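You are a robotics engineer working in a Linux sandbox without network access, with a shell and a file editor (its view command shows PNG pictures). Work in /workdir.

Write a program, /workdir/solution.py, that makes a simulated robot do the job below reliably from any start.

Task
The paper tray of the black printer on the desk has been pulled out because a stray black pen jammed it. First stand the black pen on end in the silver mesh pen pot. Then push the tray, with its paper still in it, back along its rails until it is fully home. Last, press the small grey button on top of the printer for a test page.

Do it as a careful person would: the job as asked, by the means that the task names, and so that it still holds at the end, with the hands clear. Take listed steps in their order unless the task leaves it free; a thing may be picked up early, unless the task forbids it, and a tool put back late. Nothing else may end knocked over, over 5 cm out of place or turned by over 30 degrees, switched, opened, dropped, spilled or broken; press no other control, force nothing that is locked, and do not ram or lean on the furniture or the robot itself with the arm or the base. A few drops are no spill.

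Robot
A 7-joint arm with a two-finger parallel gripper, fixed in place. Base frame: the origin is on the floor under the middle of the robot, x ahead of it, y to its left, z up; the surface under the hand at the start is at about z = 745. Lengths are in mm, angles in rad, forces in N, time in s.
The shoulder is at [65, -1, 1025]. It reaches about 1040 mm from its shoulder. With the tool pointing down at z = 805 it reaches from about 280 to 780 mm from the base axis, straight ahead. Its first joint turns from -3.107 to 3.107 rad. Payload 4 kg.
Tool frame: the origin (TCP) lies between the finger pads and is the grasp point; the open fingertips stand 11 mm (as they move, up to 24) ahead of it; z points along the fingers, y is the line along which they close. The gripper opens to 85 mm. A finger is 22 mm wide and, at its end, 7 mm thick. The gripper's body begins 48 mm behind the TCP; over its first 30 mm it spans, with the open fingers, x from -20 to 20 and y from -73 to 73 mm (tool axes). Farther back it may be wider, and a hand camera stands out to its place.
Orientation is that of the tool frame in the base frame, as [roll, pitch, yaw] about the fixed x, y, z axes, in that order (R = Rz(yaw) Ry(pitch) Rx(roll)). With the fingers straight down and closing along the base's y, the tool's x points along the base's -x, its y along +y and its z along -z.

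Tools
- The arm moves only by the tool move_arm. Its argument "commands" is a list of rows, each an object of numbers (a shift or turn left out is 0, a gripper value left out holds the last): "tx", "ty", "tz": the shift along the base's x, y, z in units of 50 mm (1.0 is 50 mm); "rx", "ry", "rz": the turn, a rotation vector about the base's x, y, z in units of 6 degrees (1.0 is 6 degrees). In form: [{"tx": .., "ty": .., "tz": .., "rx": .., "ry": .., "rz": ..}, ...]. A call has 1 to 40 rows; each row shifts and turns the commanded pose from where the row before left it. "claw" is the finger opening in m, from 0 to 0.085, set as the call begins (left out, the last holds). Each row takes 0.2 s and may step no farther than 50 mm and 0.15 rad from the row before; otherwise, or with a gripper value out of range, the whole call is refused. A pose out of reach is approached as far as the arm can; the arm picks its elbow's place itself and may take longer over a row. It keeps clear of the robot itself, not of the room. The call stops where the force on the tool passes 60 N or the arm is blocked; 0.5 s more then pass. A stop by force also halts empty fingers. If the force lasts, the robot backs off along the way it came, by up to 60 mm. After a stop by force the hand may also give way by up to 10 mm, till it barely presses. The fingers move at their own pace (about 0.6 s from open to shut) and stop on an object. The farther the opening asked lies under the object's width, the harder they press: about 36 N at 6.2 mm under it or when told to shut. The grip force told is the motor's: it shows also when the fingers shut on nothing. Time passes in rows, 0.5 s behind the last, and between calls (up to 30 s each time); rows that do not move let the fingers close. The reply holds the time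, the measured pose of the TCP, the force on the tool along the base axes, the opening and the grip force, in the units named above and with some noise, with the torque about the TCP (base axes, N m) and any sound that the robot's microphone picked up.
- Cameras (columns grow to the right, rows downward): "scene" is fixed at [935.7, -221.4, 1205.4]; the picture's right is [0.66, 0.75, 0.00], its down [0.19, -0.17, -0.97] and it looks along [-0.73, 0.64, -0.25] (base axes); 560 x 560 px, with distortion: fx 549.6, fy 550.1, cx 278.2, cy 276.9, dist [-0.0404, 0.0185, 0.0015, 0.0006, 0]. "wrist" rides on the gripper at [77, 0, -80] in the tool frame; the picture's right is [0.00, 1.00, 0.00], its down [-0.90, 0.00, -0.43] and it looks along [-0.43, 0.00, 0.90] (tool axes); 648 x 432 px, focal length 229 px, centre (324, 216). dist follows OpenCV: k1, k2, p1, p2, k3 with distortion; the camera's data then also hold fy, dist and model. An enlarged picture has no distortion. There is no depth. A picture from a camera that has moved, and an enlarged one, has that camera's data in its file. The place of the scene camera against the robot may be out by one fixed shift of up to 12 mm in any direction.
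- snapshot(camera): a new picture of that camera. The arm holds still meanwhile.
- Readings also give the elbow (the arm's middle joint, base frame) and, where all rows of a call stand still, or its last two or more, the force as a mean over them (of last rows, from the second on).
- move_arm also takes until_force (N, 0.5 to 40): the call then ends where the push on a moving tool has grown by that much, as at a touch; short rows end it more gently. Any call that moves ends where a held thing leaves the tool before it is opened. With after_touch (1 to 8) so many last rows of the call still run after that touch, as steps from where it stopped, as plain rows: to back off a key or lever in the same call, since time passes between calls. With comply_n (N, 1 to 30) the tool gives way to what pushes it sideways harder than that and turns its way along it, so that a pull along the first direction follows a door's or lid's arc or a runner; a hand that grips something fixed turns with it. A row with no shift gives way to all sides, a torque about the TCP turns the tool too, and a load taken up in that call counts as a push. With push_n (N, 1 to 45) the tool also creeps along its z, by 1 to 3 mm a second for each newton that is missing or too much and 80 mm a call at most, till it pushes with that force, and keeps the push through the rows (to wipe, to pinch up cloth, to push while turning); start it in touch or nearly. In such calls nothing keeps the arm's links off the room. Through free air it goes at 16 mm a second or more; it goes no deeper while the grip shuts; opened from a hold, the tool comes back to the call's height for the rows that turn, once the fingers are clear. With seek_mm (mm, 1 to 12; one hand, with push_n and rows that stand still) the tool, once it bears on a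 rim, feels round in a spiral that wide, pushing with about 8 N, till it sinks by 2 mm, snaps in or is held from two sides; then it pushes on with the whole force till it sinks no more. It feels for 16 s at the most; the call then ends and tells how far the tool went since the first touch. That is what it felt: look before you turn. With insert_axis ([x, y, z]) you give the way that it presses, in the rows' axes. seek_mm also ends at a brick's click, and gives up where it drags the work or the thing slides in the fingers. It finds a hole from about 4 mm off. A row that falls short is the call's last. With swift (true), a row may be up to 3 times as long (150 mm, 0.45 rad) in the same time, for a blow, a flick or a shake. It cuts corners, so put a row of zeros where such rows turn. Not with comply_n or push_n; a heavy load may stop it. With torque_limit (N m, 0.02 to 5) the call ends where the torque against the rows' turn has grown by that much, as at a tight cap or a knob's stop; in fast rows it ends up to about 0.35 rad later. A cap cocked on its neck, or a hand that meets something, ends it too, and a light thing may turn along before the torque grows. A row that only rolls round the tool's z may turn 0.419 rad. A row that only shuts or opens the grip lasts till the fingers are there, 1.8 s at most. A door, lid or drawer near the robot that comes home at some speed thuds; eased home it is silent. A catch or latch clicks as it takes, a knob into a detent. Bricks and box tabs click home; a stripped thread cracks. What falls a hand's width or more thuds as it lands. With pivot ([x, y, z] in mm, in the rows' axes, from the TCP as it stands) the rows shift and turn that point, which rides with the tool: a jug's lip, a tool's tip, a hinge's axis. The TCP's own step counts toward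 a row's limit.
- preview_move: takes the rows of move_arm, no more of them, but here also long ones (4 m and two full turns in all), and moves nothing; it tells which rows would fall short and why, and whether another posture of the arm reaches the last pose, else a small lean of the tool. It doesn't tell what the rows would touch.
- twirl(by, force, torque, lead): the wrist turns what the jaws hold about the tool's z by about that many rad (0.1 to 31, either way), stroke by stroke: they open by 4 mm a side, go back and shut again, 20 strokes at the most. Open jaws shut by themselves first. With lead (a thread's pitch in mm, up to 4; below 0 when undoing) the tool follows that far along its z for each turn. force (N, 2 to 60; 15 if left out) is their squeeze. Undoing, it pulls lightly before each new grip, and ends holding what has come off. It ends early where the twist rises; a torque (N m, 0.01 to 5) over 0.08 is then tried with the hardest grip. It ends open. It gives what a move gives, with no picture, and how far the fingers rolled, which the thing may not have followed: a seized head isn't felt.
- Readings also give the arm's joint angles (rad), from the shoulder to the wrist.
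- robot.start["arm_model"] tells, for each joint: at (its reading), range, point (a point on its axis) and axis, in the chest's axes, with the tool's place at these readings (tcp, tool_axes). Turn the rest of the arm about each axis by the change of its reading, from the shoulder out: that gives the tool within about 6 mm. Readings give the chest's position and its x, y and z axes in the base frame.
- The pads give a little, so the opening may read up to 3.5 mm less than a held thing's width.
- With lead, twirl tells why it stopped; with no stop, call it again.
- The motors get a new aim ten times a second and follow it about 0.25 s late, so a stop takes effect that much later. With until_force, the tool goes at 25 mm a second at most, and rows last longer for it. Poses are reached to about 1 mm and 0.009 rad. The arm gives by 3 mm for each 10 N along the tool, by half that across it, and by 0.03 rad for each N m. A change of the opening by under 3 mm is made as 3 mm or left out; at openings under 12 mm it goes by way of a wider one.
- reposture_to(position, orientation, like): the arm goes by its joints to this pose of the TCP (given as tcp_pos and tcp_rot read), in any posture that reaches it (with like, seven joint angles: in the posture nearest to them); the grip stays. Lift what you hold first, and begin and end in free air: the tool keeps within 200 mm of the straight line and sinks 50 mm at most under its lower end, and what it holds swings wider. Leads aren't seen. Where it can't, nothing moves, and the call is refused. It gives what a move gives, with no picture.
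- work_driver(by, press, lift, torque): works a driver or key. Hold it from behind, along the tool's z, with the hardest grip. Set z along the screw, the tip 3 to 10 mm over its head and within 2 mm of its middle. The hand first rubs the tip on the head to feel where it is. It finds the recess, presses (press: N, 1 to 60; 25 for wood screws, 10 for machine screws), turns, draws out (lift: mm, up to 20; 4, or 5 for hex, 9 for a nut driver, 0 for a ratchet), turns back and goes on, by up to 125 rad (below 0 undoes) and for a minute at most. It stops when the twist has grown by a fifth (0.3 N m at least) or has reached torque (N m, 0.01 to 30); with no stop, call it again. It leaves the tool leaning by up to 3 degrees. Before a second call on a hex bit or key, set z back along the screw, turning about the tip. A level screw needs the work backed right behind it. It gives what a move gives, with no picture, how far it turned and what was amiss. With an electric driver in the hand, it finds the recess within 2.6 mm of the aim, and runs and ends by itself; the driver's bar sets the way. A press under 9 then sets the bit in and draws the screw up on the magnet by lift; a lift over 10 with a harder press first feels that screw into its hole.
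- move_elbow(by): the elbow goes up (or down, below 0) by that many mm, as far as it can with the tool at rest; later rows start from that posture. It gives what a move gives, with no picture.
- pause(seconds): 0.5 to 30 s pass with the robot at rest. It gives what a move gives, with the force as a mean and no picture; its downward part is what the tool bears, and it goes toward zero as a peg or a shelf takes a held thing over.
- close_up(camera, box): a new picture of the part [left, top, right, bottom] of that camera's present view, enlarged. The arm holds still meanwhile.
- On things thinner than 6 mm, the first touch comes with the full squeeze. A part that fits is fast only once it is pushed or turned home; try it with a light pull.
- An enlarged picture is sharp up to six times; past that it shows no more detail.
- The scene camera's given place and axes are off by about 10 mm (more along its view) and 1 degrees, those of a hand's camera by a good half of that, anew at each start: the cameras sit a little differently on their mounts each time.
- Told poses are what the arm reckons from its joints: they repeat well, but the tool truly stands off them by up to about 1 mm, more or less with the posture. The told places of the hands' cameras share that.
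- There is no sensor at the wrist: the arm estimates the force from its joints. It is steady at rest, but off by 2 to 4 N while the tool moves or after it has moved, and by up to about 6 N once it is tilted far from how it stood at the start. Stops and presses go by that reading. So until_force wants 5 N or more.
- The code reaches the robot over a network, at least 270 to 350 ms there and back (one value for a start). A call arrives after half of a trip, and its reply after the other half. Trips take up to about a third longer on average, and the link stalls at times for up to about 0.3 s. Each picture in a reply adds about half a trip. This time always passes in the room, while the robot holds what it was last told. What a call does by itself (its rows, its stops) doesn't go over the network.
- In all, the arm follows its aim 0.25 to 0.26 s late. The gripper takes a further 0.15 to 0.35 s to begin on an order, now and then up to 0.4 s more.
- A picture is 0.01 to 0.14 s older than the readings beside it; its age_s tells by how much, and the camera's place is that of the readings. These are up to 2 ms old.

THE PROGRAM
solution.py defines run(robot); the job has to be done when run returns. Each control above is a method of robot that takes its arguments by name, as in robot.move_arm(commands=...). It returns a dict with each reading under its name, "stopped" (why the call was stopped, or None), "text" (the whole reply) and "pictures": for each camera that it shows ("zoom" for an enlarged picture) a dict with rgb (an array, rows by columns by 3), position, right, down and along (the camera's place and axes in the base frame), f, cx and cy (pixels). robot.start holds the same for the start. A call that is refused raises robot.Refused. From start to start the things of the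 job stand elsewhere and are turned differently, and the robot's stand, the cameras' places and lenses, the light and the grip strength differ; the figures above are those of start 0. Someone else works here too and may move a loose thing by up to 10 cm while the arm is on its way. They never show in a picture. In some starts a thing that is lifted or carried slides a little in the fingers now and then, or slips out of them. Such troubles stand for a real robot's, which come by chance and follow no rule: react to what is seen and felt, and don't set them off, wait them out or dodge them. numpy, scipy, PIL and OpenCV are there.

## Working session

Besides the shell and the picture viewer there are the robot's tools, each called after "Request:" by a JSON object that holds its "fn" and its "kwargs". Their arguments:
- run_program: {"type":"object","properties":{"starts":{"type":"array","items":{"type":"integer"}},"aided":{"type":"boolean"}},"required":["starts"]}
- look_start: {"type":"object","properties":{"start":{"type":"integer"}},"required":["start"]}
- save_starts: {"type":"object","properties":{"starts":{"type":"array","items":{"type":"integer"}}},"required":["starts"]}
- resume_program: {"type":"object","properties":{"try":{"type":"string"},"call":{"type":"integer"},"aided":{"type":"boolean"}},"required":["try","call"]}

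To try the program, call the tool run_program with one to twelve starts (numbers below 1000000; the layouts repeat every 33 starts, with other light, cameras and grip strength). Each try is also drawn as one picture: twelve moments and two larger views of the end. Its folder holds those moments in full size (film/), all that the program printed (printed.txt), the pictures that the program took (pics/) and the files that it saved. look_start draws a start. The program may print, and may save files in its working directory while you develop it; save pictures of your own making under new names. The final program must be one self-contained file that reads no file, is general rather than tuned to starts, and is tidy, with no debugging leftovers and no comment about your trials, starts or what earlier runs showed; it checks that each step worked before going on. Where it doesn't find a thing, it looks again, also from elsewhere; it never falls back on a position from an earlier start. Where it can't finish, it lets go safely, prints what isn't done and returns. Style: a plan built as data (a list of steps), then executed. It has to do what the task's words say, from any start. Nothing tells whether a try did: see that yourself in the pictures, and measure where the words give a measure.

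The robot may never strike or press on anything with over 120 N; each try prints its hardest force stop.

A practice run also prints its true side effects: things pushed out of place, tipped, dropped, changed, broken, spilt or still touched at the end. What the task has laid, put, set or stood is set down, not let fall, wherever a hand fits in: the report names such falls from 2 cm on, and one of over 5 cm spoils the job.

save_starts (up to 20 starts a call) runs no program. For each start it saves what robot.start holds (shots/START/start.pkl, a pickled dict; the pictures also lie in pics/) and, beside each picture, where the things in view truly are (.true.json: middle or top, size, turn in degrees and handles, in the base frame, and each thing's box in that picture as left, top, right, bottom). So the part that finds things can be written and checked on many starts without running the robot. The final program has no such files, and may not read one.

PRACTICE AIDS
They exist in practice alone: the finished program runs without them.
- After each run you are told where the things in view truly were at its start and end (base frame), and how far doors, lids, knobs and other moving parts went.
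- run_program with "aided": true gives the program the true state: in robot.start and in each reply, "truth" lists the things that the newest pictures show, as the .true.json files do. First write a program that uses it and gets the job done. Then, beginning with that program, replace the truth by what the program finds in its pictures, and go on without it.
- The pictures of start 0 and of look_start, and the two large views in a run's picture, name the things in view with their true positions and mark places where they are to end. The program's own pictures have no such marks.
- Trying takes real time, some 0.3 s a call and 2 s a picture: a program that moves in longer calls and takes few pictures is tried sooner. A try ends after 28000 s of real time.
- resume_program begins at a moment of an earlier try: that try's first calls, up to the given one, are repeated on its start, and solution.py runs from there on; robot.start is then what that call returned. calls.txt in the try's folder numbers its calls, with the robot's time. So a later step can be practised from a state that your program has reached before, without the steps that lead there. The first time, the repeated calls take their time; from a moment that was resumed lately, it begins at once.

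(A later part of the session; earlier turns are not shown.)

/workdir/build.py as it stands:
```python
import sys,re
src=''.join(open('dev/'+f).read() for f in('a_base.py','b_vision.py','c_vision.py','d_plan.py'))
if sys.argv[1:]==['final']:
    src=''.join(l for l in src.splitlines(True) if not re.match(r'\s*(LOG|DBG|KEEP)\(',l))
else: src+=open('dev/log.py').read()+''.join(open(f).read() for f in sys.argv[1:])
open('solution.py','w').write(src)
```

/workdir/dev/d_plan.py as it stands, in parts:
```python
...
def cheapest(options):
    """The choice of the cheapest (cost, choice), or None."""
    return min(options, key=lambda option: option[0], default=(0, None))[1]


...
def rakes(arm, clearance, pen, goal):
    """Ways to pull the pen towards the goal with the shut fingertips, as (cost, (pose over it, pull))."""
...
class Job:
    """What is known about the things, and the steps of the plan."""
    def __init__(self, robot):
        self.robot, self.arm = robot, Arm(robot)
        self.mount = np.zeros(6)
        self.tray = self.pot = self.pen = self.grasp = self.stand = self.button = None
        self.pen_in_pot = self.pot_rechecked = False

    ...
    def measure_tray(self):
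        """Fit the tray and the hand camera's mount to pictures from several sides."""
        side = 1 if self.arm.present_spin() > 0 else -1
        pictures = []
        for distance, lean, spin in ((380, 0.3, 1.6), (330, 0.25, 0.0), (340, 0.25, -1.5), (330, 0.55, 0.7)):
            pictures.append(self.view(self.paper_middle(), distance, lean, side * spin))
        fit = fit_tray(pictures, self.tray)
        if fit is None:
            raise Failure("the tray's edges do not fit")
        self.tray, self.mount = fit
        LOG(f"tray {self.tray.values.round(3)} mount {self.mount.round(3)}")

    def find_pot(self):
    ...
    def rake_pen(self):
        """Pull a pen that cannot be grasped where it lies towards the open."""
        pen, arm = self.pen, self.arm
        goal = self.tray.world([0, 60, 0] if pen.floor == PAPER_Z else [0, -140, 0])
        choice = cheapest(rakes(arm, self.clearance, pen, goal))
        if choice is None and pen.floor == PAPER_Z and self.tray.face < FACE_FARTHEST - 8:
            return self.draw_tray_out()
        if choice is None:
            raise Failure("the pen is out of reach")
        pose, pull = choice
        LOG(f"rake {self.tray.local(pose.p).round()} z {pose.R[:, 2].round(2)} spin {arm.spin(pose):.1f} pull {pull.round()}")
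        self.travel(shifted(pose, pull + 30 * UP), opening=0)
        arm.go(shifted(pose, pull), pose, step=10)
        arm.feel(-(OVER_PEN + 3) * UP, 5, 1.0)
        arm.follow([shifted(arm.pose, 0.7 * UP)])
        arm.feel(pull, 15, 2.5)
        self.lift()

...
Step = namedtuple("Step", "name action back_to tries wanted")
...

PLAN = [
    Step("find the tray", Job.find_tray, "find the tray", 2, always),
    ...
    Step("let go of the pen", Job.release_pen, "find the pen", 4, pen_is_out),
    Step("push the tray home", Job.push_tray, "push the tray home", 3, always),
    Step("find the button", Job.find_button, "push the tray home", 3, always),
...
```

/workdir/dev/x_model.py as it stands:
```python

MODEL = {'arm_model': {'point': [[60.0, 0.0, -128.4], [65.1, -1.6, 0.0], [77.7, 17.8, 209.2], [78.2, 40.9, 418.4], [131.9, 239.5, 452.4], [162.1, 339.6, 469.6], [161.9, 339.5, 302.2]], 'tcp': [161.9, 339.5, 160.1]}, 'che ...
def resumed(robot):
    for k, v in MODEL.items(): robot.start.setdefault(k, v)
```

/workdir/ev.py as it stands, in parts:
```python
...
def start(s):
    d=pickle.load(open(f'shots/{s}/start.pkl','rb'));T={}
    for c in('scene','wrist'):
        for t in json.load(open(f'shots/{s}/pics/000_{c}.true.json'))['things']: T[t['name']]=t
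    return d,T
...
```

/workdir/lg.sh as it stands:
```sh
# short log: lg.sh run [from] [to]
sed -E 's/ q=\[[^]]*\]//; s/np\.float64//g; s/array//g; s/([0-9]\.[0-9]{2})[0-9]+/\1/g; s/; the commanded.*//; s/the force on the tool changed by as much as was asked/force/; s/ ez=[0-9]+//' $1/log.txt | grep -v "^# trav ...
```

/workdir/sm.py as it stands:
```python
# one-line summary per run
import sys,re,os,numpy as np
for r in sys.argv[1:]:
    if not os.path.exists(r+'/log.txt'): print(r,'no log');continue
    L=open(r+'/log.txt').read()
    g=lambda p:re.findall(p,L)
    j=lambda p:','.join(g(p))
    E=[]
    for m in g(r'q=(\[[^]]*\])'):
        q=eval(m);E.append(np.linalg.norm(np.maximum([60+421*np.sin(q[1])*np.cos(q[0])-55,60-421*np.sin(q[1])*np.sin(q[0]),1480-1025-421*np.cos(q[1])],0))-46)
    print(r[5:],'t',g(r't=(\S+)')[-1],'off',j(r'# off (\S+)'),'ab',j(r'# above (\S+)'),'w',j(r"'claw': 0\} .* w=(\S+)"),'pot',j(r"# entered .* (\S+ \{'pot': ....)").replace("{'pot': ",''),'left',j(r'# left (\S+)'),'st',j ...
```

Request:
{"fn": "run_program", "kwargs": {"starts": [12,11,21,22], "aided": true}}

```text
start 12: the program ran to its end; ended at 187 s after 69 calls; force stops 0; side effects: none; picture: runs/018_start12/film.png
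truly, at the start (base frame, mm): pen middle [447.0, 517.0, 787.0], turned -40.0 degrees; pen pot middle [400.0, 200.0, 794.0], turned 90.0 degrees; laser printer paper tray middle [440.0, 571.0, 774.0], slid to 220.0 (shut 0.0, open 246.0); laser printer print button middle [283.0, 725.0, 964.0], slid to -0.0 (shut 0.0, open 3.0)
truly, at the end (base frame, mm): pen middle [386.0, 222.0, 819.0], turned -70.0 degrees; pen pot middle [400.0, 200.0, 794.0], turned 90.0 degrees; laser printer paper tray middle [440.0, 791.0, 774.0], slid to 0.2 (shut 0.0, open 246.0); laser printer print button middle [283.0, 725.0, 964.0], slid to -0.0 (shut 0.0, open 3.0); tape dispenser middle [150.0, 610.0, 781.0], turned 170.0 degrees; computer power button middle [-32.0, 767.0, 1055.0], slid to -0.0 (shut 0.0, open 3.0); invoice middle [0.0, 420.0, 746.0], turned 170.0 degrees
truly, parts that move: laser printer paper tray slides from 0 (shut) to 246 (open) mm: 220 at the start, 0.2 to 220.1 on the way, 0.2 at the end; laser printer print button slides from 0 (shut) to 3 (open) mm: -0 at the start, -0 to 3 on the way, -0 at the end; stapler arm turns from 0 (shut) to 9 (open) degrees: -0 at the start, -0 to -0 on the way, -0 at the end; computer power button slides from 0 (shut) to 3 (open) mm: -0 at the start, -0 to -0 on the way, -0 at the end
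Could not carry the pen to the pot: the pen has shifted in the fingers.
The job is done.

start 11: the program ran to its end; ended at 160 s after 59 calls; force stops 0; side effects: none; picture: runs/018_start11/film.png
truly, at the start (base frame, mm): pen middle [476.0, 545.0, 787.0], turned -79.0 degrees; pen pot middle [350.0, 200.0, 794.0], turned 90.0 degrees; laser printer paper tray middle [390.0, 571.0, 774.0], slid to 220.0 (shut 0.0, open 246.0); laser printer print button middle [233.0, 725.0, 964.0], slid to -0.0 (shut 0.0, open 3.0)
truly, at the end (base frame, mm): pen middle [363.0, 175.0, 819.0], turned -75.0 degrees; pen pot middle [350.0, 200.0, 794.0], turned 90.0 degrees; laser printer paper tray middle [390.0, 791.0, 774.0], slid to 0.0 (shut 0.0, open 246.0); laser printer print button middle [233.0, 725.0, 964.0], slid to -0.0 (shut 0.0, open 3.0); tape dispenser middle [100.0, 610.0, 781.0], turned 170.0 degrees; computer power button middle [-82.0, 767.0, 1055.0], slid to -0.0 (shut 0.0, open 3.0); invoice middle [-50.0, 420.0, 746.0], turned 170.0 degrees
truly, parts that move: laser printer paper tray slides from 0 (shut) to 246 (open) mm: 220 at the start, -0 to 220 on the way, 0 at the end; laser printer print button slides from 0 (shut) to 3 (open) mm: -0 at the start, -0 to 3 on the way, -0 at the end; stapler arm turns from 0 (shut) to 9 (open) degrees: -0 at the start, -0 to -0 on the way, -0 at the end; computer power button slides from 0 (shut) to 3 (open) mm: -0 at the start, -0 to -0 on the way, -0 at the end
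Could not pick up the pen: the pen had to be pulled free first.
The job is done.

start 21: the program ran to its end; ended at 191 s after 75 calls; force stops 0; side effects: none; picture: runs/018_start21/film.png
truly, at the start (base frame, mm): pen middle [640.0, -360.0, 787.0], turned 54.0 degrees; pen pot middle [250.0, -350.0, 794.0], turned 0.0 degrees; laser printer paper tray middle [621.0, -390.0, 774.0], slid to 220.0 (shut 0.0, open 246.0); laser printer print button middle [775.0, -233.0, 964.0], slid to -0.0 (shut 0.0, open 3.0)
truly, at the end (base frame, mm): pen middle [227.0, -364.0, 819.0], turned 45.0 degrees; pen pot middle [250.0, -350.0, 794.0], turned 0.0 degrees; laser printer paper tray middle [841.0, -390.0, 774.0], slid to 0.0 (shut 0.0, open 246.0); laser printer print button middle [775.0, -233.0, 964.0], slid to -0.0 (shut 0.0, open 3.0); tape dispenser middle [660.0, -100.0, 781.0], turned 80.0 degrees; computer power button middle [817.0, 82.0, 1055.0], slid to -0.0 (shut 0.0, open 3.0); invoice middle [470.0, 50.0, 746.0], turned 80.0 degrees; stapler arm middle [800.0, -79.0, 786.0], turned to -0.0 degrees (shut 0.0, open 9.0)
truly, parts that move: laser printer paper tray slides from 0 (shut) to 246 (open) mm: 220 at the start, -0 to 224.1 on the way, 0 at the end; laser printer print button slides from 0 (shut) to 3 (open) mm: -0 at the start, -0 to 3 on the way, -0 at the end; stapler arm turns from 0 (shut) to 9 (open) degrees: -0 at the start, -0 to -0 on the way, -0 at the end; computer power button slides from 0 (shut) to 3 (open) mm: -0 at the start, -0 to -0 on the way, -0 at the end
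Could not pick up the pen: the fingers missed the pen.
Could not pick up the pen: the pen had to be pulled free first.
The job is done.

start 22: the program ran to its end; ended at 142 s after 57 calls; force stops 0; side effects: none; picture: runs/018_start22/film.png
truly, at the start (base frame, mm): pen middle [366.0, 606.0, 787.0], turned 112.0 degrees; pen pot middle [350.0, 200.0, 794.0], turned 90.0 degrees; laser printer paper tray middle [390.0, 571.0, 774.0], slid to 220.0 (shut 0.0, open 246.0); laser printer print button middle [233.0, 725.0, 964.0], slid to -0.0 (shut 0.0, open 3.0)
truly, at the end (base frame, mm): pen middle [354.0, 197.0, 808.0], turned 122.0 degrees; pen pot middle [350.0, 200.0, 794.0], turned 90.0 degrees; laser printer paper tray middle [390.0, 791.0, 774.0], slid to 0.0 (shut 0.0, open 246.0); laser printer print button middle [233.0, 725.0, 964.0], slid to -0.0 (shut 0.0, open 3.0); tape dispenser middle [100.0, 610.0, 781.0], turned 170.0 degrees; computer power button middle [-82.0, 767.0, 1055.0], slid to -0.0 (shut 0.0, open 3.0); invoice middle [-50.0, 420.0, 746.0], turned 170.0 degrees
truly, parts that move: laser printer paper tray slides from 0 (shut) to 246 (open) mm: 220 at the start, -0 to 220 on the way, 0 at the end; laser printer print button slides from 0 (shut) to 3 (open) mm: -0 at the start, -0 to 3 on the way, -0 at the end; stapler arm turns from 0 (shut) to 9 (open) degrees: -0 at the start, -0 to -0 on the way, -0 at the end; computer power button slides from 0 (shut) to 3 (open) mm: -0 at the start, -0 to -0 on the way, -0 at the end
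Could not pick up the pen: the fingers missed the pen.
Could not carry the pen to the pot: the arm stopped in row 27: the held thing left the tool.
The job is done.
```

```bash
cd /workdir && python sm.py runs/018_*; bash lg.sh runs/018_start22 | cut -c1-190; bash lg.sh runs/018_start21 "== pick" "== carry" | cut -c1-190
```

```text
018_start11 t 160.2 off 0.9 ab -0.2 w 9.7 pot 3.2 0.97 left -7.2 st 1.0 home -0.1 rake 1 settle  mast 24 
018_start12 t 186.8 off -0.7,-1.4 ab -0.3,-1.0 w 12.0,10.1 pot 4.2 0.87 left 4.1 st 1.0 home 0.4 rake 0 settle 0.48 mast 22 
018_start21 t 190.8 off -0.4,-0.4 ab -1.1,-0.5 w 0.0,9.9 pot 3.6 0.85 left 4.0 st 1.0 home 0.6 rake 1 settle  mast 48 
018_start22 t 142.1 off -0.5,-0.1 ab -0.8,-0.2 w 0.0,10.1 pot  left  st 1.0 home 0.3 rake 0 settle 0.54 mast 23 
# == find the pen 
  t=35.5 n=12 {} p=[371.5, 485.2, 983.0] F=[-0.6, 0.6, -0.3] w=85.0 g=0.0 
@ 7 find_pen w=85.0 pen [366.0, 606.0, 787.0] 112.0 0 pot [350.0, 200.0, 794.0]
# == pick up the pen {'pen': [1.0, 0.99, 1.0]}
# pen Pen(centre=([368.33, 602.78, 787.        ]), axis=([-0.37,  0.92,  0.        ]), floor=782.0) local [-24. 126. 787.] 
# grasp open 28 along [0.82 0.   0.57] length 116.0 z [-0.22  0.53 -0.82] 
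  t=41.1 n=17 {'claw': 0.02} p=[386.5, 556.8, 869.3] F=[-1.5, 0.3, 0.1] w=27.7 g=0.0 
@ 8 pick_pen_hover_over_pen w=27.7 pen [366.0, 606.0, 787.0] 112.0 0 pot [350.0, 200.0, 794.0]
# seen Pen(centre=([368.15, 602.53, 787.        ]), axis=([-0.37,  0.92,  0.        ]), floor=782.0) {'pen': [1.0, 0.98, 1.0]}
# off -0.5 along -0.2 turn 0.00 
  t=43.3 n=4 {} p=[386.0, 556.8, 822.5] F=[-0.6, 0.9, 1.2] w=27.7 g=0.1 
  t=48.0 n=20 {'until_force': 5} p=[386.3, 556.5, 807.7] F=[-1.4, -0.7, 1.7] w=27.7 g=0.0 {'stopped': 'stopped in row 19: force
# above -0.8 
  t=49.0 n=1 {} p=[386.1, 556.7, 808.7] F=[-1.1, -0.8, 0.9] w=27.7 g=0.0 
  t=51.0 n=0 {'claw': 0} p=[386.2, 556.8, 808.8] F=[-1.7, -1.2, 1.3] w=0.0 g=28.1 
  t=53.2 n=7 {} p=[386.5, 556.1, 868.9] F=[0.8, -0.8, -0.5] w=0.0 g=28.4 
!! Could not pick up the pen: the fingers missed the pen.
# == find the pen 
  t=55.5 n=0 {'claw': 28} p=[386.4, 556.2, 869.1] F=[0.9, -0.7, -0.6] w=28.1 g=0.1 
  t=58.7 n=12 {} p=[402.6, 506.2, 993.1] F=[-2.6, 0.4, -0.6] w=28.1 g=0.0 
@ 9 find_pen w=28.1 pen [337.0, 559.0, 788.0] 111.0 36 pot [350.0, 200.0, 794.0]
# == pick up the pen {'pen': [1.0, 0.9, 1.0]}
# pen Pen(centre=([340.38, 555.36 , 787.        ]), axis=([-0.36,  0.93 ,  0.        ]), floor=782.0) local [-52.  79. 787.] 
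# grasp open 28 along [0.91 0.   0.42] length 109.0 z [-0.15  0.39 -0.91] 
  t=62.4 n=11 {'claw': 0.02} p=[354.1, 519.7, 869.0] F=[-0.6, -1.5, 0.0] w=28.1 g=0.0 
@ 10 pick_pen_hover_over_pen w=28.1 pen [337.0, 559.0, 788.0] 111.0 36 pot [350.0, 200.0, 794.0]
# seen Pen(centre=([340.15, 555.50, 787.        ]), axis=([-0.36,  0.93,  0.        ]), floor=782.0) {'pen': [1.0, 0.88, 1.0]}
# off -0.1 along 0.2 turn -0.00 
  t=64.6 n=4 {} p=[353.7, 520.3, 822.5] F=[-1.3, 0.1, 0.2] w=28.1 g=0.1 
  t=69.1 n=20 {'until_force': 5} p=[354.5, 519.9, 808.3] F=[-2.7, -1.3, 1.7] w=28.1 g=0.0 {'stopped': 'stopped in row 18: force
# above -0.2 
  t=70.1 n=1 {} p=[354.7, 520.0, 809.4] F=[-2.4, -1.0, 0.9] w=28.1 g=0.1 
  t=72.2 n=0 {'claw': 0} p=[354.7, 519.9, 809.5] F=[-2.6, -1.0, 0.8] w=10.1 g=35.0 
  t=74.4 n=7 {} p=[354.0, 519.5, 869.9] F=[0.1, -0.8, -1.5] w=10.1 g=33.9 
# == carry the pen to the pot 
# travel 945.0 0 room 23 
  t=80.6 n=27 {} p=[351.8, 198.5, 983.1] F=[-0.7, 2.7, -1.2] w=0.0 g=28.1 {'stopped': 'stopped in row 27: the held thing left the tool
!! Could not carry the pen to the pot: the arm stopped in row 27: the held thing left the tool.
# == find the pen 
  t=82.6 n=0 {'claw': 28} p=[351.8, 198.4, 983.1] F=[-0.4, 2.6, -1.2] w=28.1 g=0.1 
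  t=86.5 n=15 {} p=[364.6, 484.4, 983.8] F=[-0.6, -1.9, -0.9] w=28.1 g=0.2 
@ 11 find_pen w=28.1 pen [354.0, 197.0, 808.0] 122.0 62 pot [350.0, 200.0, 794.0]
  t=90.2 n=12 {} p=[327.6, 156.4, 990.3] F=[-1.4, 0.3, -0.8] w=28.1 g=0.0 
@ 12 look_into_pot w=28.1 pen [354.0, 197.0, 808.0] 122.0 62 pot [350.0, 200.0, 794.0]
# pot [352.10 198.34  745.        ] {'pot': 0.99}
# == pick up the pen {'stands': 1.0}
# == carry the pen to the pot 
# == stand the pen on the pot's floor 
# == let go of the pen 
# == pick up the pen {'pen': [0.99, 0.99, 1.0]}
# pen Pen(centre=([ 637.29, -361.68,  787.        ]), axis=([0.58, 0.81, 0.        ]), floor=782.0) local [-28. 111. 787.] 
# grasp open 28 along [ 0.82 -0.    0.57] length 116.0 z [ 0.39  0.43 -0.82] 
  t=42.8 n=36 {'claw': 0.02} p=[605.9, -402.0, 868.8] F=[-0.6, 1.1, -1.7] w=27.6 g=0.0 
  t=43.8 n=1 {} p=[606.9, -401.5, 870.2] F=[-0.3, 1.0, -0.4] w=27.6 g=0.1 
@ 8 pick_pen_hover_over_pen w=27.6 pen [640.0, -360.0, 787.0] 54.0 0 pot [250.0, -350.0, 794.0]
# seen Pen(centre=([ 636.88, -361.89,  787.        ]), axis=([0.58, 0.81, 0.        ]), floor=782.0) {'pen': [1.0, 0.98, 1.0]}
# off -0.4 along -0.4 turn 0.00 
  t=45.9 n=4 {} p=[606.4, -400.7, 824.2] F=[-0.4, 0.9, -1.1] w=27.6 g=0.1 
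  t=50.7 n=20 {'until_force': 5} p=[606.3, -400.8, 809.1] F=[-0.2, 0.9, 1.1] w=27.6 g=0.0 {'stopped': 'stopped in row 20: force
# above -1.1 
  t=51.7 n=1 {} p=[606.3, -400.7, 810.1] F=[-1.1, 0.9, -0.6] w=27.6 g=0.0 
  t=53.7 n=0 {'claw': 0} p=[606.3, -400.7, 810.1] F=[-1.1, 1.0, -0.2] w=0.0 g=25.1 
  t=55.9 n=7 {} p=[606.1, -400.2, 870.2] F=[-0.2, 1.4, -0.8] w=0.0 g=24.9 
!! Could not pick up the pen: the fingers missed the pen.
# == find the pen 
  t=58.0 n=0 {'claw': 28} p=[606.1, -400.1, 870.3] F=[-0.4, 1.1, -0.7] w=27.9 g=0.1 
  t=60.6 n=9 {} p=[566.1, -399.3, 995.3] F=[0.2, 0.0, -0.2] w=27.9 g=0.1 
@ 9 find_pen w=27.9 pen [700.0, -415.0, 788.0] 56.0 36 pot [250.0, -350.0, 794.0]
# == pick up the pen {'pen': [1.0, 0.95, 1.0]}
# pen Pen(centre=([ 697.54, -417.44,  787.        ]), axis=([0.55, 0.82, 0.        ]), floor=782.0) local [ 28. 172. 787.] 
# rake [ 62. 165. 823.] z [ 0.61  0.01 -0.8 ] spin 0.4 pull [-41.  28.  -0.] 
  t=68.6 n=23 {'claw': 0.0} p=[650.4, -424.3, 853.9] F=[0.7, 1.3, -1.4] w=0.0 g=25.1 
  t=71.5 n=11 {} p=[691.5, -451.8, 824.0] F=[-0.3, 0.9, -1.4] w=0.0 g=24.4 
  t=76.0 n=18 {'until_force': 5} p=[691.5, -451.9, 806.9] F=[1.8, 0.3, 1.1] w=0.0 g=25.6 
  t=76.9 n=1 {} p=[691.5, -451.9, 806.9] F=[2.2, 0.0, 1.8] w=0.0 g=24.7 
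  t=81.7 n=20 {'until_force': 15} p=[649.2, -424.1, 806.9] F=[2.2, -1.8, 0.7] w=0.0 g=25.7 
  t=83.9 n=7 {} p=[649.4, -423.2, 866.3] F=[0.6, 1.0, -2.3] w=0.0 g=25.0 
!! Could not pick up the pen: the pen had to be pulled free first.
# == find the pen 
  t=87.1 n=12 {} p=[536.5, -353.6, 983.3] F=[0.3, -0.3, 0.2] w=0.0 g=25.0 
@ 10 find_pen w=0.0 pen [664.0, -390.0, 787.0] 49.0 179 pot [250.0, -350.0, 794.0]
# == pick up the pen {'pen': [1.01, 0.99, 1.0]}
# pen Pen(centre=([ 662.38, -393.19,  787.        ]), axis=([0.65, 0.75 , 0.        ]), floor=782.0) local [  4. 136. 787.] 
# grasp open 28 along [ 0.82 -0.    0.57] length 116.0 z [ 0.43  0.38 -0.82] 
  t=93.6 n=23 {'claw': 0.02} p=[629.4, -429.1, 869.1] F=[-1.3, -0.1, -1.1] w=27.9 g=0.1 
  t=94.6 n=1 {} p=[627.8, -429.0, 870.1] F=[0.0, 0.5, -1.6] w=27.9 g=0.0 
@ 11 pick_pen_hover_over_pen w=27.9 pen [664.0, -390.0, 787.0] 49.0 179 pot [250.0, -350.0, 794.0]
# seen Pen(centre=([ 662.58, -392.49,  787.        ]), axis=([0.66, 0.75, 0.        ]), floor=782.0) {'pen': [1.0, 0.99, 1.0]}
# off -0.4 along 0.7 turn 0.00 
  t=96.7 n=4 {} p=[627.2, -428.8, 823.8] F=[1.2, 1.2, -2.4] w=27.9 g=0.0 
  t=101.1 n=20 {'until_force': 5} p=[627.5, -429.2, 809.3] F=[-1.2, 1.2, 0.1] w=27.9 g=0.1 {'stopped': 'stopped in row 18: force
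# above -0.5 
  t=102.1 n=1 {} p=[627.5, -429.2, 809.9] F=[-1.6, 1.1, -0.8] w=27.9 g=0.0 
  t=104.3 n=0 {'claw': 0} p=[627.5, -429.7, 811.9] F=[-0.6, -0.3, 1.9] w=9.9 g=31.2 
  t=106.5 n=7 {} p=[624.6, -428.4, 870.1] F=[-0.4, 0.4, -1.8] w=9.9 g=30.5 
  t=107.5 n=1 {} p=[624.8, -430.1, 872.4] F=[0.5, 0.9, -1.6] w=9.9 g=31.1 
```

```bash
cd /workdir && python - <<'E'
p='dev/d_plan.py'; s=open(p).read()
s=s.replace("self.pen_in_pot = self.pot_rechecked = False","self.pen_in_pot = self.pot_rechecked = self.tray_touched = False")
s=s.replace("""        self.tray, self.mount = fit
""","""        self.tray, self.mount = fit
        self.tray_touched = False
""")
s=s.replace("""        choice = cheapest(rakes(arm, self.clearance, pen, goal))
""","""        choice = cheapest(rakes(arm, self.clearance, pen, goal))
        self.tray_touched = True
""")
s=s.replace('''PLAN = [''','''def tray_was_touched(job):
    return job.tray_touched


PLAN = [''')
s=s.replace('''    Step("push the tray home"''','''    Step("measure the tray anew", Job.measure_tray, "find the tray", 3, tray_was_touched),
    Step("push the tray home"''')
open(p,'w').write(s)
E
cat > dev/x_resume.py <<'E'

_run = run
def run(robot):
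    resumed(robot)
    robot.start['pictures'] = {c: robot.snapshot(camera=c)['pictures'][c] for c in ('scene', 'wrist')}
    _run(robot)
E
python build.py dev/x_model.py dev/x_resume.py; bash lg.sh runs/012_start24 | grep -E "^(@|!!)" | cut -c1-120; cat runs/012_start24/calls.txt | tr '\n' ';' | cut -c1-1500; echo; bash lg.sh runs/012_start30 | grep -E "^(@|!!)" | cut -c1-120 | head -20;  cat runs/012_start30/calls.txt | tr '\n' ';' | cut -c1-1200
```

```text
@ 6 find_pen w=85.2 pen [382.0, 687.0, 787.0] 15.0 0 pot [350.0, 250.0, 794.0]
!! Could not pick up the pen: the pen had to be pulled free first.
@ 7 find_pen w=0.0 pen [393.0, 641.0, 787.0] 15.0 0 pot [350.0, 250.0, 794.0]
@ 8 pick_pen_hover_over_pen w=28.0 pen [393.0, 641.0, 787.0] 15.0 0 pot [350.0, 250.0, 794.0]
!! Could not pick up the pen: the arm stopped early (stopped in row 7: the held thing left the tool
@ 9 find_pen w=28.0 pen [388.0, 642.0, 788.0] 13.0 36 pot [350.0, 250.0, 794.0]
@ 10 pick_pen_hover_over_pen w=28.0 pen [388.0, 642.0, 788.0] 13.0 36 pot [350.0, 250.0, 794.0]
!! Could not pick up the pen: the fingers missed the pen.
@ 11 find_pen w=28.0 pen [364.0, 729.0, 786.0] 12.0 54 pot [350.0, 250.0, 794.0]
!! Could not pick up the pen: the pen is out of reach.
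@ 12 find_pen w=28.0 pen [364.0, 729.0, 786.0] 12.0 54 pot [350.0, 250.0, 794.0]
!! Could not pick up the pen: the pen is out of reach.
@ 13 find_pen w=28.0 pen [364.0, 729.0, 786.0] 12.0 54 pot [350.0, 250.0, 794.0]
!! Could not pick up the pen: the pen is out of reach.
@ 14 find_pen w=28.0 pen [364.0, 729.0, 786.0] 12.0 54 pot [350.0, 250.0, 794.0]
!! Could not pick up the pen: the pen is out of reach.
@ 15 find_pen w=28.0 pen [364.0, 729.0, 786.0] 12.0 54 pot [350.0, 250.0, 794.0]
!! Could not pick up the pen: the pen is out of reach.
@ 16 find_pen w=28.0 pen [364.0, 729.0, 786.0] 12.0 54 pot [350.0, 250.0, 794.0]
!! Could not pick up the pen: the pen is out of reach.
@ 17 find_pen w=28.0 pen [364.0, 729.0, 786.0] 12.0 54 pot [350.0, 250.0, 794.0]
!! Could not pick up the pen: the pen is out of reach.
@ 18 find_pen w=28.0 pen [364.0, 729.0, 786.0] 12.0 54 pot [350.0, 250.0, 794.0]
!! Could not pick up the pen: the pen is out of reach.
@ 19 find_pen w=28.0 pen [364.0, 729.0, 786.0] 12.0 54 pot [350.0, 250.0, 794.0]
!! Could not pick up the pen: the pen is out of reach.
@ 20 find_pen w=28.0 pen [364.0, 729.0, 786.0] 12.0 54 pot [350.0, 250.0, 794.0]
!! Could not pick up the pen: the pen is out of reach.
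@ 21 find_pen w=28.0 pen [364.0, 729.0, 786.0] 12.0 54 pot [350.0, 250.0, 794.0]
!! Could not pick up the pen: the pen is out of reach.
@ 22 find_pen w=28.0 pen [364.0, 729.0, 786.0] 12.0 54 pot [350.0, 250.0, 794.0]
!! Could not pick up the pen: the pen is out of reach.
@ 23 find_pen w=28.0 pen [364.0, 729.0, 786.0] 12.0 54 pot [350.0, 250.0, 794.0]
!! Could not pick up the pen: the pen is out of reach.
!! Not done: pick up the pen, carry the pen to the pot, stand the pen on the pot's floor, let go of the pen, push the tr
1 6.2 s reposture_to;2 10.5 s move_arm;3 10.8 s snapshot;4 12.9 s move_arm;5 13.2 s snapshot;6 18.0 s move_arm;7 19.0 s move_arm;8 19.4 s snapshot;9 23.8 s move_arm;10 24.1 s snapshot;11 30.5 s move_arm;12 30.8 s snapshot;13 33.5 s move_arm;14 33.8 s snapshot;15 36.7 s move_arm;16 37.0 s snapshot;17 43.8 s move_arm;18 44.9 s move_arm;19 47.5 s move_arm;20 52.1 s move_arm;21 53.1 s move_arm;22 57.9 s move_arm;23 60.1 s move_arm;24 61.1 s move_arm;25 65.2 s move_arm;26 66.2 s move_arm;27 66.5 s snapshot;28 76.0 s move_arm;29 77.0 s move_arm;30 77.3 s snapshot;31 79.2 s move_arm;32 84.0 s move_arm;33 85.2 s move_arm;34 87.2 s move_arm;35 89.5 s move_arm;36 91.8 s move_arm;37 95.0 s move_arm;38 95.3 s snapshot;39 98.9 s move_arm;40 99.2 s snapshot;41 101.1 s move_arm;42 106.1 s move_arm;43 107.1 s move_arm;44 109.3 s move_arm;45 111.5 s move_arm;46 113.5 s move_arm;47 116.8 s move_arm;48 117.1 s snapshot;49 119.8 s move_arm;50 120.1 s snapshot;51 122.8 s move_arm;52 123.1 s snapshot;53 125.8 s move_arm;54 126.1 s snapshot;55 128.8 s move_arm;56 129.1 s snapshot;57 131.8 s move_arm;58 132.2 s snapshot;59 134.8 s move_arm;60 135.1 s snapshot;61 137.8 s move_arm;62 138.2 s snapshot;63 140.9 s move_arm;64 141.2 s snapshot;65 143.8 s move_arm;66 144.2 s snapshot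;67 146.8 s move_arm;68 147.2 s snapshot;69 149.8 s move_arm;70 150.1 s snapshot;71 152.7 s move_arm;72 153.0 s snapshot;73 157.3 s move_arm;

@ 6 find_pen w=85.2 pen [502.0, 552.0, 787.0] 85.0 0 pot [400.0, 200.0, 794.0]
@ 7 pick_pen_hover_over_pen w=27.6 pen [502.0, 552.0, 787.0] 85.0 0 pot [400.0, 200.0, 794.0]
@ 8 look_into_pot w=12.0 pen [389.0, 178.0, 949.0] 81.0 24 inhand along 3.2 side 0.2 out -0.4 tilt exp 22 pot [400.0, 20
!! Could not stand the pen on the pot's floor: the arm stopped early (stopped in row 9: the held thing left the tool
!! Could not carry the pen to the pot: the pen has slipped out.
@ 9 find_pen w=28.1 pen [292.0, 113.0, 750.0] -180.0 179 pot [400.0, 200.0, 794.0]
@ 10 look_into_pot w=28.1 pen [292.0, 113.0, 750.0] -180.0 179 pot [400.0, 200.0, 794.0]
@ 11 find_pen w=28.1 pen [292.0, 113.0, 750.0] -180.0 179 pot [400.0, 200.0, 794.0]
@ 12 find_pen w=28.1 pen [292.0, 113.0, 750.0] -180.0 179 pot [400.0, 200.0, 794.0]
@ 13 find_pen w=28.1 pen [292.0, 113.0, 750.0] -180.0 179 pot [400.0, 200.0, 794.0]
@ 14 look_into_pot w=28.1 pen [292.0, 113.0, 750.0] -180.0 179 pot [400.0, 200.0, 794.0]
@ 15 find_pen w=28.1 pen [292.0, 113.0, 750.0] -180.0 179 pot [400.0, 200.0, 794.0]
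@ 16 find_pen w=28.1 pen [292.0, 113.0, 750.0] -180.0 179 pot [400.0, 200.0, 794.0]
@ 17 find_pen w=28.1 pen [292.0, 113.0, 750.0] -180.0 179 pot [400.0, 200.0, 794.0]
@ 18 look_into_pot w=28.1 pen [292.0, 113.0, 750.0] -180.0 179 pot [400.0, 200.0, 794.0]
@ 19 find_pen w=28.1 pen [292.0, 113.0, 750.0] -180.0 179 pot [400.0, 200.0, 794.0]
@ 20 find_pen w=28.1 pen [292.0, 113.0, 750.0] -180.0 179 pot [400.0, 200.0, 794.0]
!! Could not find the pen: the pen is not in sight.
@ 21 find_pen w=28.1 pen [292.0, 113.0, 750.0] -180.0 179 pot [400.0, 200.0, 794.0]
@ 22 look_into_pot w=28.1 pen [292.0, 113.0, 750.0] -180.0 179 pot [400.0, 200.0, 794.0]
1 4.5 s move_arm;2 4.8 s snapshot;3 6.5 s move_arm;4 6.9 s snapshot;5 11.8 s move_arm;6 12.1 s snapshot;7 16.5 s move_arm;8 16.9 s snapshot;9 23.4 s move_arm;10 23.8 s snapshot;11 26.6 s move_arm;12 27.0 s snapshot;13 30.1 s move_arm;14 30.4 s snapshot;15 34.0 s move_arm;16 34.5 s snapshot;17 36.4 s move_arm;18 41.3 s move_arm;19 42.3 s move_arm;20 44.4 s move_arm;21 46.6 s move_arm;22 51.9 s move_arm;23 52.3 s snapshot;24 55.1 s move_arm;25 57.2 s move_arm;26 60.7 s move_arm;27 61.1 s snapshot;28 64.7 s move_arm;29 65.1 s snapshot;30 66.8 s move_arm;31 67.2 s snapshot;32 69.9 s move_arm;33 71.0 s move_arm;34 71.4 s snapshot;35 75.5 s move_arm;36 76.5 s move_arm;37 76.9 s snapshot;38 80.3 s move_arm;39 80.7 s snapshot;40 82.6 s move_arm;41 82.9 s snapshot;42 85.7 s reposture_to;43 87.9 s move_arm;44 88.3 s snapshot;45 91.4 s move_arm;46 91.8 s snapshot;47 95.5 s move_arm;48 95.9 s snapshot;49 97.8 s move_arm;50 98.2 s snapshot;51 101.1 s move_arm;52 101.5 s snapshot;53 103.9 s move_arm;54 104.2 s snapshot;55 107.9 s move_arm;56 108.2 s snapshot;57 110.2 s move_arm;58 110.5 s snapshot;59 113.2 s move_arm;60 113.5 s snapshot;61 116.4 s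 move_arm;62 116.7 s snapshot;63 120.1 s move_arm
```

Request:
{"fn": "resume_program", "kwargs": {"try": "012_start24", "call": 48, "aided": true}}

```text
start 24: the program ran to its end; ended at 533 s after 147 calls; force stops 0; side effects: none; picture: runs/019_start24/film.png
truly, at the start (base frame, mm): pen middle [382.0, 687.0, 787.0], turned 15.0 degrees; pen pot middle [350.0, 250.0, 794.0], turned 90.0 degrees; laser printer paper tray middle [390.0, 621.0, 774.0], slid to 220.0 (shut 0.0, open 246.0); laser printer print button middle [233.0, 775.0, 964.0], slid to -0.0 (shut 0.0, open 3.0)
truly, at the end (base frame, mm): pen middle [365.0, 712.0, 786.0], turned 12.0 degrees; pen pot middle [350.0, 250.0, 794.0], turned 90.0 degrees; laser printer paper tray middle [390.0, 602.0, 774.0], slid to 239.2 (shut 0.0, open 246.0); laser printer print button middle [233.0, 775.0, 964.0], slid to -0.0 (shut 0.0, open 3.0); stack of paper middle [390.0, 652.0, 776.0], turned 0.0 degrees; tape dispenser middle [100.0, 660.0, 781.0], turned 170.0 degrees
truly, parts that move: laser printer paper tray slides from 0 (shut) to 246 (open) mm: 220 at the start, 220 to 239.2 on the way, 239.2 at the end; laser printer print button slides from 0 (shut) to 3 (open) mm: -0 at the start, -0 to -0 on the way, -0 at the end; stapler arm turns from 0 (shut) to 9 (open) degrees: -0 at the start, -0 to -0 on the way, -0 at the end
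Could not pick up the pen: the pen had to be pulled free first.
Could not pick up the pen: the pen had to be pulled free first.
Could not pick up the pen: the pen had to be pulled free first.
Could not pick up the pen: the pen had to be pulled free first.
Could not pick up the pen: the pen had to be pulled free first.
Could not pick up the pen: the pen had to be pulled free first.
Could not pick up the pen: the pen had to be pulled free first.
Could not pick up the pen: the pen had to be pulled free first.
Could not pick up the pen: the pen had to be pulled free first.
Could not pick up the pen: the pen had to be pulled free first.
Could not pick up the pen: the pen had to be pulled free first.
Could not pick up the pen: the pen had to be pulled free first.
Could not pick up the pen: the pen had to be pulled free first.
Could not pick up the pen: the pen had to be pulled free first.
Could not pick up the pen: the pen had to be pulled free first.
Could not pick up the pen: the pen had to be pulled free first.
Not done: pick up the pen, carry the pen to the pot, stand the pen on the pot's floor, let go of the pen, measure the tray anew, p
```

Request:
{"fn": "resume_program", "kwargs": {"try": "012_start30", "call": 27, "aided": true}}

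```text
start 30: the program ran to its end; ended at 307 s after 118 calls; force stops 0; side effects: none; picture: runs/020_start30/film.png
truly, at the start (base frame, mm): pen middle [502.0, 552.0, 787.0], turned 85.0 degrees; pen pot middle [400.0, 200.0, 794.0], turned 90.0 degrees; laser printer paper tray middle [440.0, 571.0, 774.0], slid to 220.0 (shut 0.0, open 246.0); laser printer print button middle [283.0, 725.0, 964.0], slid to -0.0 (shut 0.0, open 3.0)
truly, at the end (base frame, mm): pen middle [292.0, 113.0, 750.0], turned -180.0 degrees; pen pot middle [400.0, 200.0, 794.0], turned 90.0 degrees; laser printer paper tray middle [440.0, 571.0, 774.0], slid to 220.0 (shut 0.0, open 246.0); laser printer print button middle [283.0, 725.0, 964.0], slid to -0.0 (shut 0.0, open 3.0)
truly, parts that move: laser printer paper tray slides from 0 (shut) to 246 (open) mm: 220 at the start, 220 to 220 on the way, 220 at the end; laser printer print button slides from 0 (shut) to 3 (open) mm: -0 at the start, -0 to -0 on the way, -0 at the end; stapler arm turns from 0 (shut) to 9 (open) degrees: -0 at the start, -0 to -0 on the way, -0 at the end
Could not pick up the pen: the pen is out of reach.
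Could not pick up the pen: the pen is out of reach.
Could not pick up the pen: the pen is out of reach.
Could not pick up the pen: the pen is out of reach.
Could not pick up the pen: the pen is out of reach.
Could not pick up the pen: the pen is out of reach.
Could not pick up the pen: the pen is out of reach.
Could not pick up the pen: the pen is out of reach.
Could not pick up the pen: the pen is out of reach.
Could not pick up the pen: the pen is out of reach.
Could not pick up the pen: the pen is out of reach.
Could not pick up the pen: the pen is out of reach.
Could not pick up the pen: the pen is out of reach.
Could not pick up the pen: the pen is out of reach.
Could not pick up the pen: the pen is out of reach.
Could not pick up the pen: the pen is out of reach.
Not done: pick up the pen, carry the pen to the pot, stand the pen on the pot's floor, let go of the pen, measure the tray anew, p
```

```bash
cd /workdir && bash lg.sh runs/019_start24 | head -48 | cut -c1-170; echo; bash lg.sh runs/020_start30 | head -24 | cut -c1-170
```

```text
# == find the pen 
  t=148.5 n=12 {} p=[327.3, 555.7, 983.9] F=[2.0, 0.7, -2.1] w=28.0 g=0.1 
@ 7 find_pen w=28.0 pen [364.0, 729.0, 786.0] 12.0 54 pot [350.0, 250.0, 794.0]
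# == pick up the pen {'pen': [0.84, 0.62, 1.0]}
# pen Pen(centre=([360.65, 729.64, 787.        ]), axis=([0.97, 0.21, 0.        ]), floor=782.0) local [-30. 206. 787.] 
  t=155.7 n=24 {'claw': 0.0} p=[388.0, 540.4, 856.0] F=[-1.9, 1.3, 1.7] w=0.0 g=33.8 
  t=157.6 n=5 {} p=[389.4, 539.2, 816.1] F=[0.0, 0.7, 0.4] w=0.0 g=33.3 
  t=162.6 n=21 {'until_force': 35} p=[388.9, 509.2, 816.6] F=[0.2, 5.3, -2.3] w=0.0 g=34.1 
# drawn out to 222.0 
  t=164.8 n=7 {} p=[389.1, 513.1, 876.8] F=[0.6, -0.4, -2.9] w=0.0 g=34.0 
  t=165.8 n=1 {} p=[389.5, 515.0, 876.4] F=[-0.4, 0.7, -2.3] w=0.0 g=33.7 
!! Could not pick up the pen: the pen had to be pulled free first.
# == find the pen 
  t=168.4 n=9 {} p=[342.6, 598.1, 997.8] F=[0.5, 0.0, -0.2] w=0.0 g=34.2 
@ 8 find_pen w=0.0 pen [364.0, 712.0, 786.0] 12.0 54 pot [350.0, 250.0, 794.0]
# == pick up the pen {'pen': [1.0, 0.86, 1.0]}
# pen Pen(centre=([360.99, 712.54, 787.        ]), axis=([0.97, 0.20 , 0.        ]), floor=782.0) local [-30. 209. 787.] 
# rake [-53. 196. 818.] z [-0.16  0.77 -0.62] spin 0.5 pull [ 10. -49.   0.] 
  t=171.9 n=0 {'settle': 0.56} p=[342.9, 598.1, 998.0] F=[0.1, -0.1, -0.8] w=0.0 g=34.4 
  t=180.2 n=37 {'claw': 0.0} p=[346.8, 650.9, 848.0] F=[3.8, 1.1, -1.8] w=0.0 g=33.8 
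  t=183.0 n=10 {} p=[336.2, 700.0, 817.4] F=[3.7, -0.6, -3.5] w=0.0 g=33.3 
  t=186.1 n=18 {'until_force': 5} p=[335.9, 700.1, 811.5] F=[2.3, -0.1, -2.5] w=0.0 g=33.7 {'stopped': 'stopped in row 11: force
  t=187.1 n=1 {} p=[335.9, 700.1, 811.5] F=[2.5, 0.0, -3.2] w=0.0 g=34.3 
  t=191.9 n=20 {'until_force': 15} p=[346.8, 652.0, 812.2] F=[2.2, 2.9, -3.7] w=0.0 g=33.6 
  t=194.3 n=8 {} p=[346.4, 651.6, 872.2] F=[2.4, 0.8, -4.8] w=0.0 g=33.5 
!! Could not pick up the pen: the pen had to be pulled free first.
# == find the pen 
  t=198.3 n=16 {} p=[363.8, 522.3, 983.5] F=[1.2, 1.7, -2.3] w=0.0 g=33.8 
@ 9 find_pen w=0.0 pen [364.0, 712.0, 786.0] 12.0 54 pot [350.0, 250.0, 794.0]
# == pick up the pen {'pen': [1.0, 0.88, 1.0]}
# pen Pen(centre=([360.63, 712.22 , 787.        ]), axis=([0.97, 0.20, 0.        ]), floor=782.0) local [-30. 209. 787.] 
# rake [-54. 196. 818.] z [-0.16  0.77 -0.62] spin 0.5 pull [ 10. -49.   0.] 
  t=203.6 n=16 {'claw': 0.0} p=[347.4, 649.8, 847.3] F=[2.4, 1.5, -3.0] w=0.0 g=33.8 
  t=206.4 n=10 {} p=[337.0, 700.3, 817.9] F=[4.1, 0.2, -2.5] w=0.0 g=33.8 
  t=209.3 n=18 {'until_force': 5} p=[336.7, 700.9, 811.4] F=[1.7, 0.9, -1.4] w=0.0 g=33.3 {'stopped': 'stopped in row 11: force
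  t=210.4 n=1 {} p=[337.3, 699.8, 812.6] F=[0.9, 0.8, -2.5] w=0.0 g=33.6 
  t=215.2 n=20 {'until_force': 15} p=[347.2, 652.5, 812.3] F=[2.6, 0.6, -3.0] w=0.0 g=33.2 
  t=217.6 n=8 {} p=[346.9, 652.0, 871.9] F=[1.7, -0.9, -2.4] w=0.0 g=34.1 
!! Could not pick up the pen: the pen had to be pulled free first.
# == find the pen 
  t=221.6 n=16 {} p=[362.7, 522.2, 982.9] F=[-0.3, 0.7, -2.2] w=0.0 g=33.6 
@ 10 find_pen w=0.0 pen [364.0, 712.0, 786.0] 12.0 54 pot [350.0, 250.0, 794.0]
# == pick up the pen {'pen': [1.0, 0.89, 1.0]}
# pen Pen(centre=([360.99, 712.24, 787.        ]), axis=([0.97 , 0.20, 0.        ]), floor=782.0) local [-30. 209. 787.] 
# rake [-53. 196. 818.] z [-0.16  0.77 -0.62] spin 0.5 pull [ 10. -49.   0.] 
  t=226.8 n=16 {'claw': 0.0} p=[346.9, 650.1, 847.9] F=[2.3, 1.5, -3.7] w=0.0 g=33.2 
  t=229.4 n=9 {} p=[337.0, 700.7, 817.7] F=[2.1, 1.0, -2.8] w=0.0 g=33.5 
  t=232.5 n=18 {'until_force': 5} p=[337.6, 700.6, 811.4] F=[3.5, 0.7, -1.1] w=0.0 g=34.3 {'stopped': 'stopped in row 11: force

# == find the pen 
  t=97.0 n=12 {} p=[415.4, 485.3, 983.8] F=[0.8, 0.1, 0.9] w=28.1 g=0.1 
@ 7 find_pen w=28.1 pen [292.0, 113.0, 750.0] -180.0 179 pot [400.0, 200.0, 794.0]
  t=101.0 n=12 {} p=[368.3, 146.7, 985.7] F=[-0.8, 1.0, 0.3] w=28.1 g=0.0 
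@ 8 look_into_pot w=28.1 pen [292.0, 113.0, 750.0] -180.0 179 pot [400.0, 200.0, 794.0]
# pot [400.82 199.25 745.        ] {'pot': 0.98}
  t=103.1 n=3 {} p=[351.8, 148.0, 1014.2] F=[0.5, 0.5, 0.5] w=28.1 g=0.2 
@ 9 find_pen w=28.1 pen [292.0, 113.0, 750.0] -180.0 179 pot [400.0, 200.0, 794.0]
# == pick up the pen {'hue': 0.00, 'pen': [0.72, 0.94, 1.0]}
# pen Pen(centre=([295.82, 115.25, 750.        ]), axis=([1.00e+00, 3.03e-07, 0.00e+00]), floor=745.0) local [-141. -361.  750.] 
!! Could not pick up the pen: the pen is out of reach.
# == find the pen 
  t=109.7 n=12 {} p=[413.9, 485.5, 984.6] F=[0.3, -0.4, 1.0] w=28.1 g=0.0 
@ 10 find_pen w=28.1 pen [292.0, 113.0, 750.0] -180.0 179 pot [400.0, 200.0, 794.0]
  t=113.7 n=12 {} p=[366.2, 147.0, 985.0] F=[-1.9, 1.7, 0.9] w=28.1 g=0.1 
@ 11 look_into_pot w=28.1 pen [292.0, 113.0, 750.0] -180.0 179 pot [400.0, 200.0, 794.0]
# pot [401.82 199.25 745.        ] {'pot': 0.98}
  t=115.8 n=3 {} p=[352.8, 147.2, 1014.6] F=[0.4, 1.2, -0.1] w=28.1 g=0.2 
@ 12 find_pen w=28.1 pen [292.0, 113.0, 750.0] -180.0 179 pot [400.0, 200.0, 794.0]
# == pick up the pen {'hue': 0.0, 'pen': [0.69, 0.93, 1.0]}
# pen Pen(centre=([295.37, 115.30  , 750.        ]), axis=([-0.99,  0.01,  0.        ]), floor=745.0) local [-142. -361.  750.] 
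!! Could not pick up the pen: the pen is out of reach.
# == find the pen 
  t=122.5 n=12 {} p=[414.1, 486.1, 982.8] F=[-0.5, -0.3, 1.8] w=28.1 g=0.0 
```

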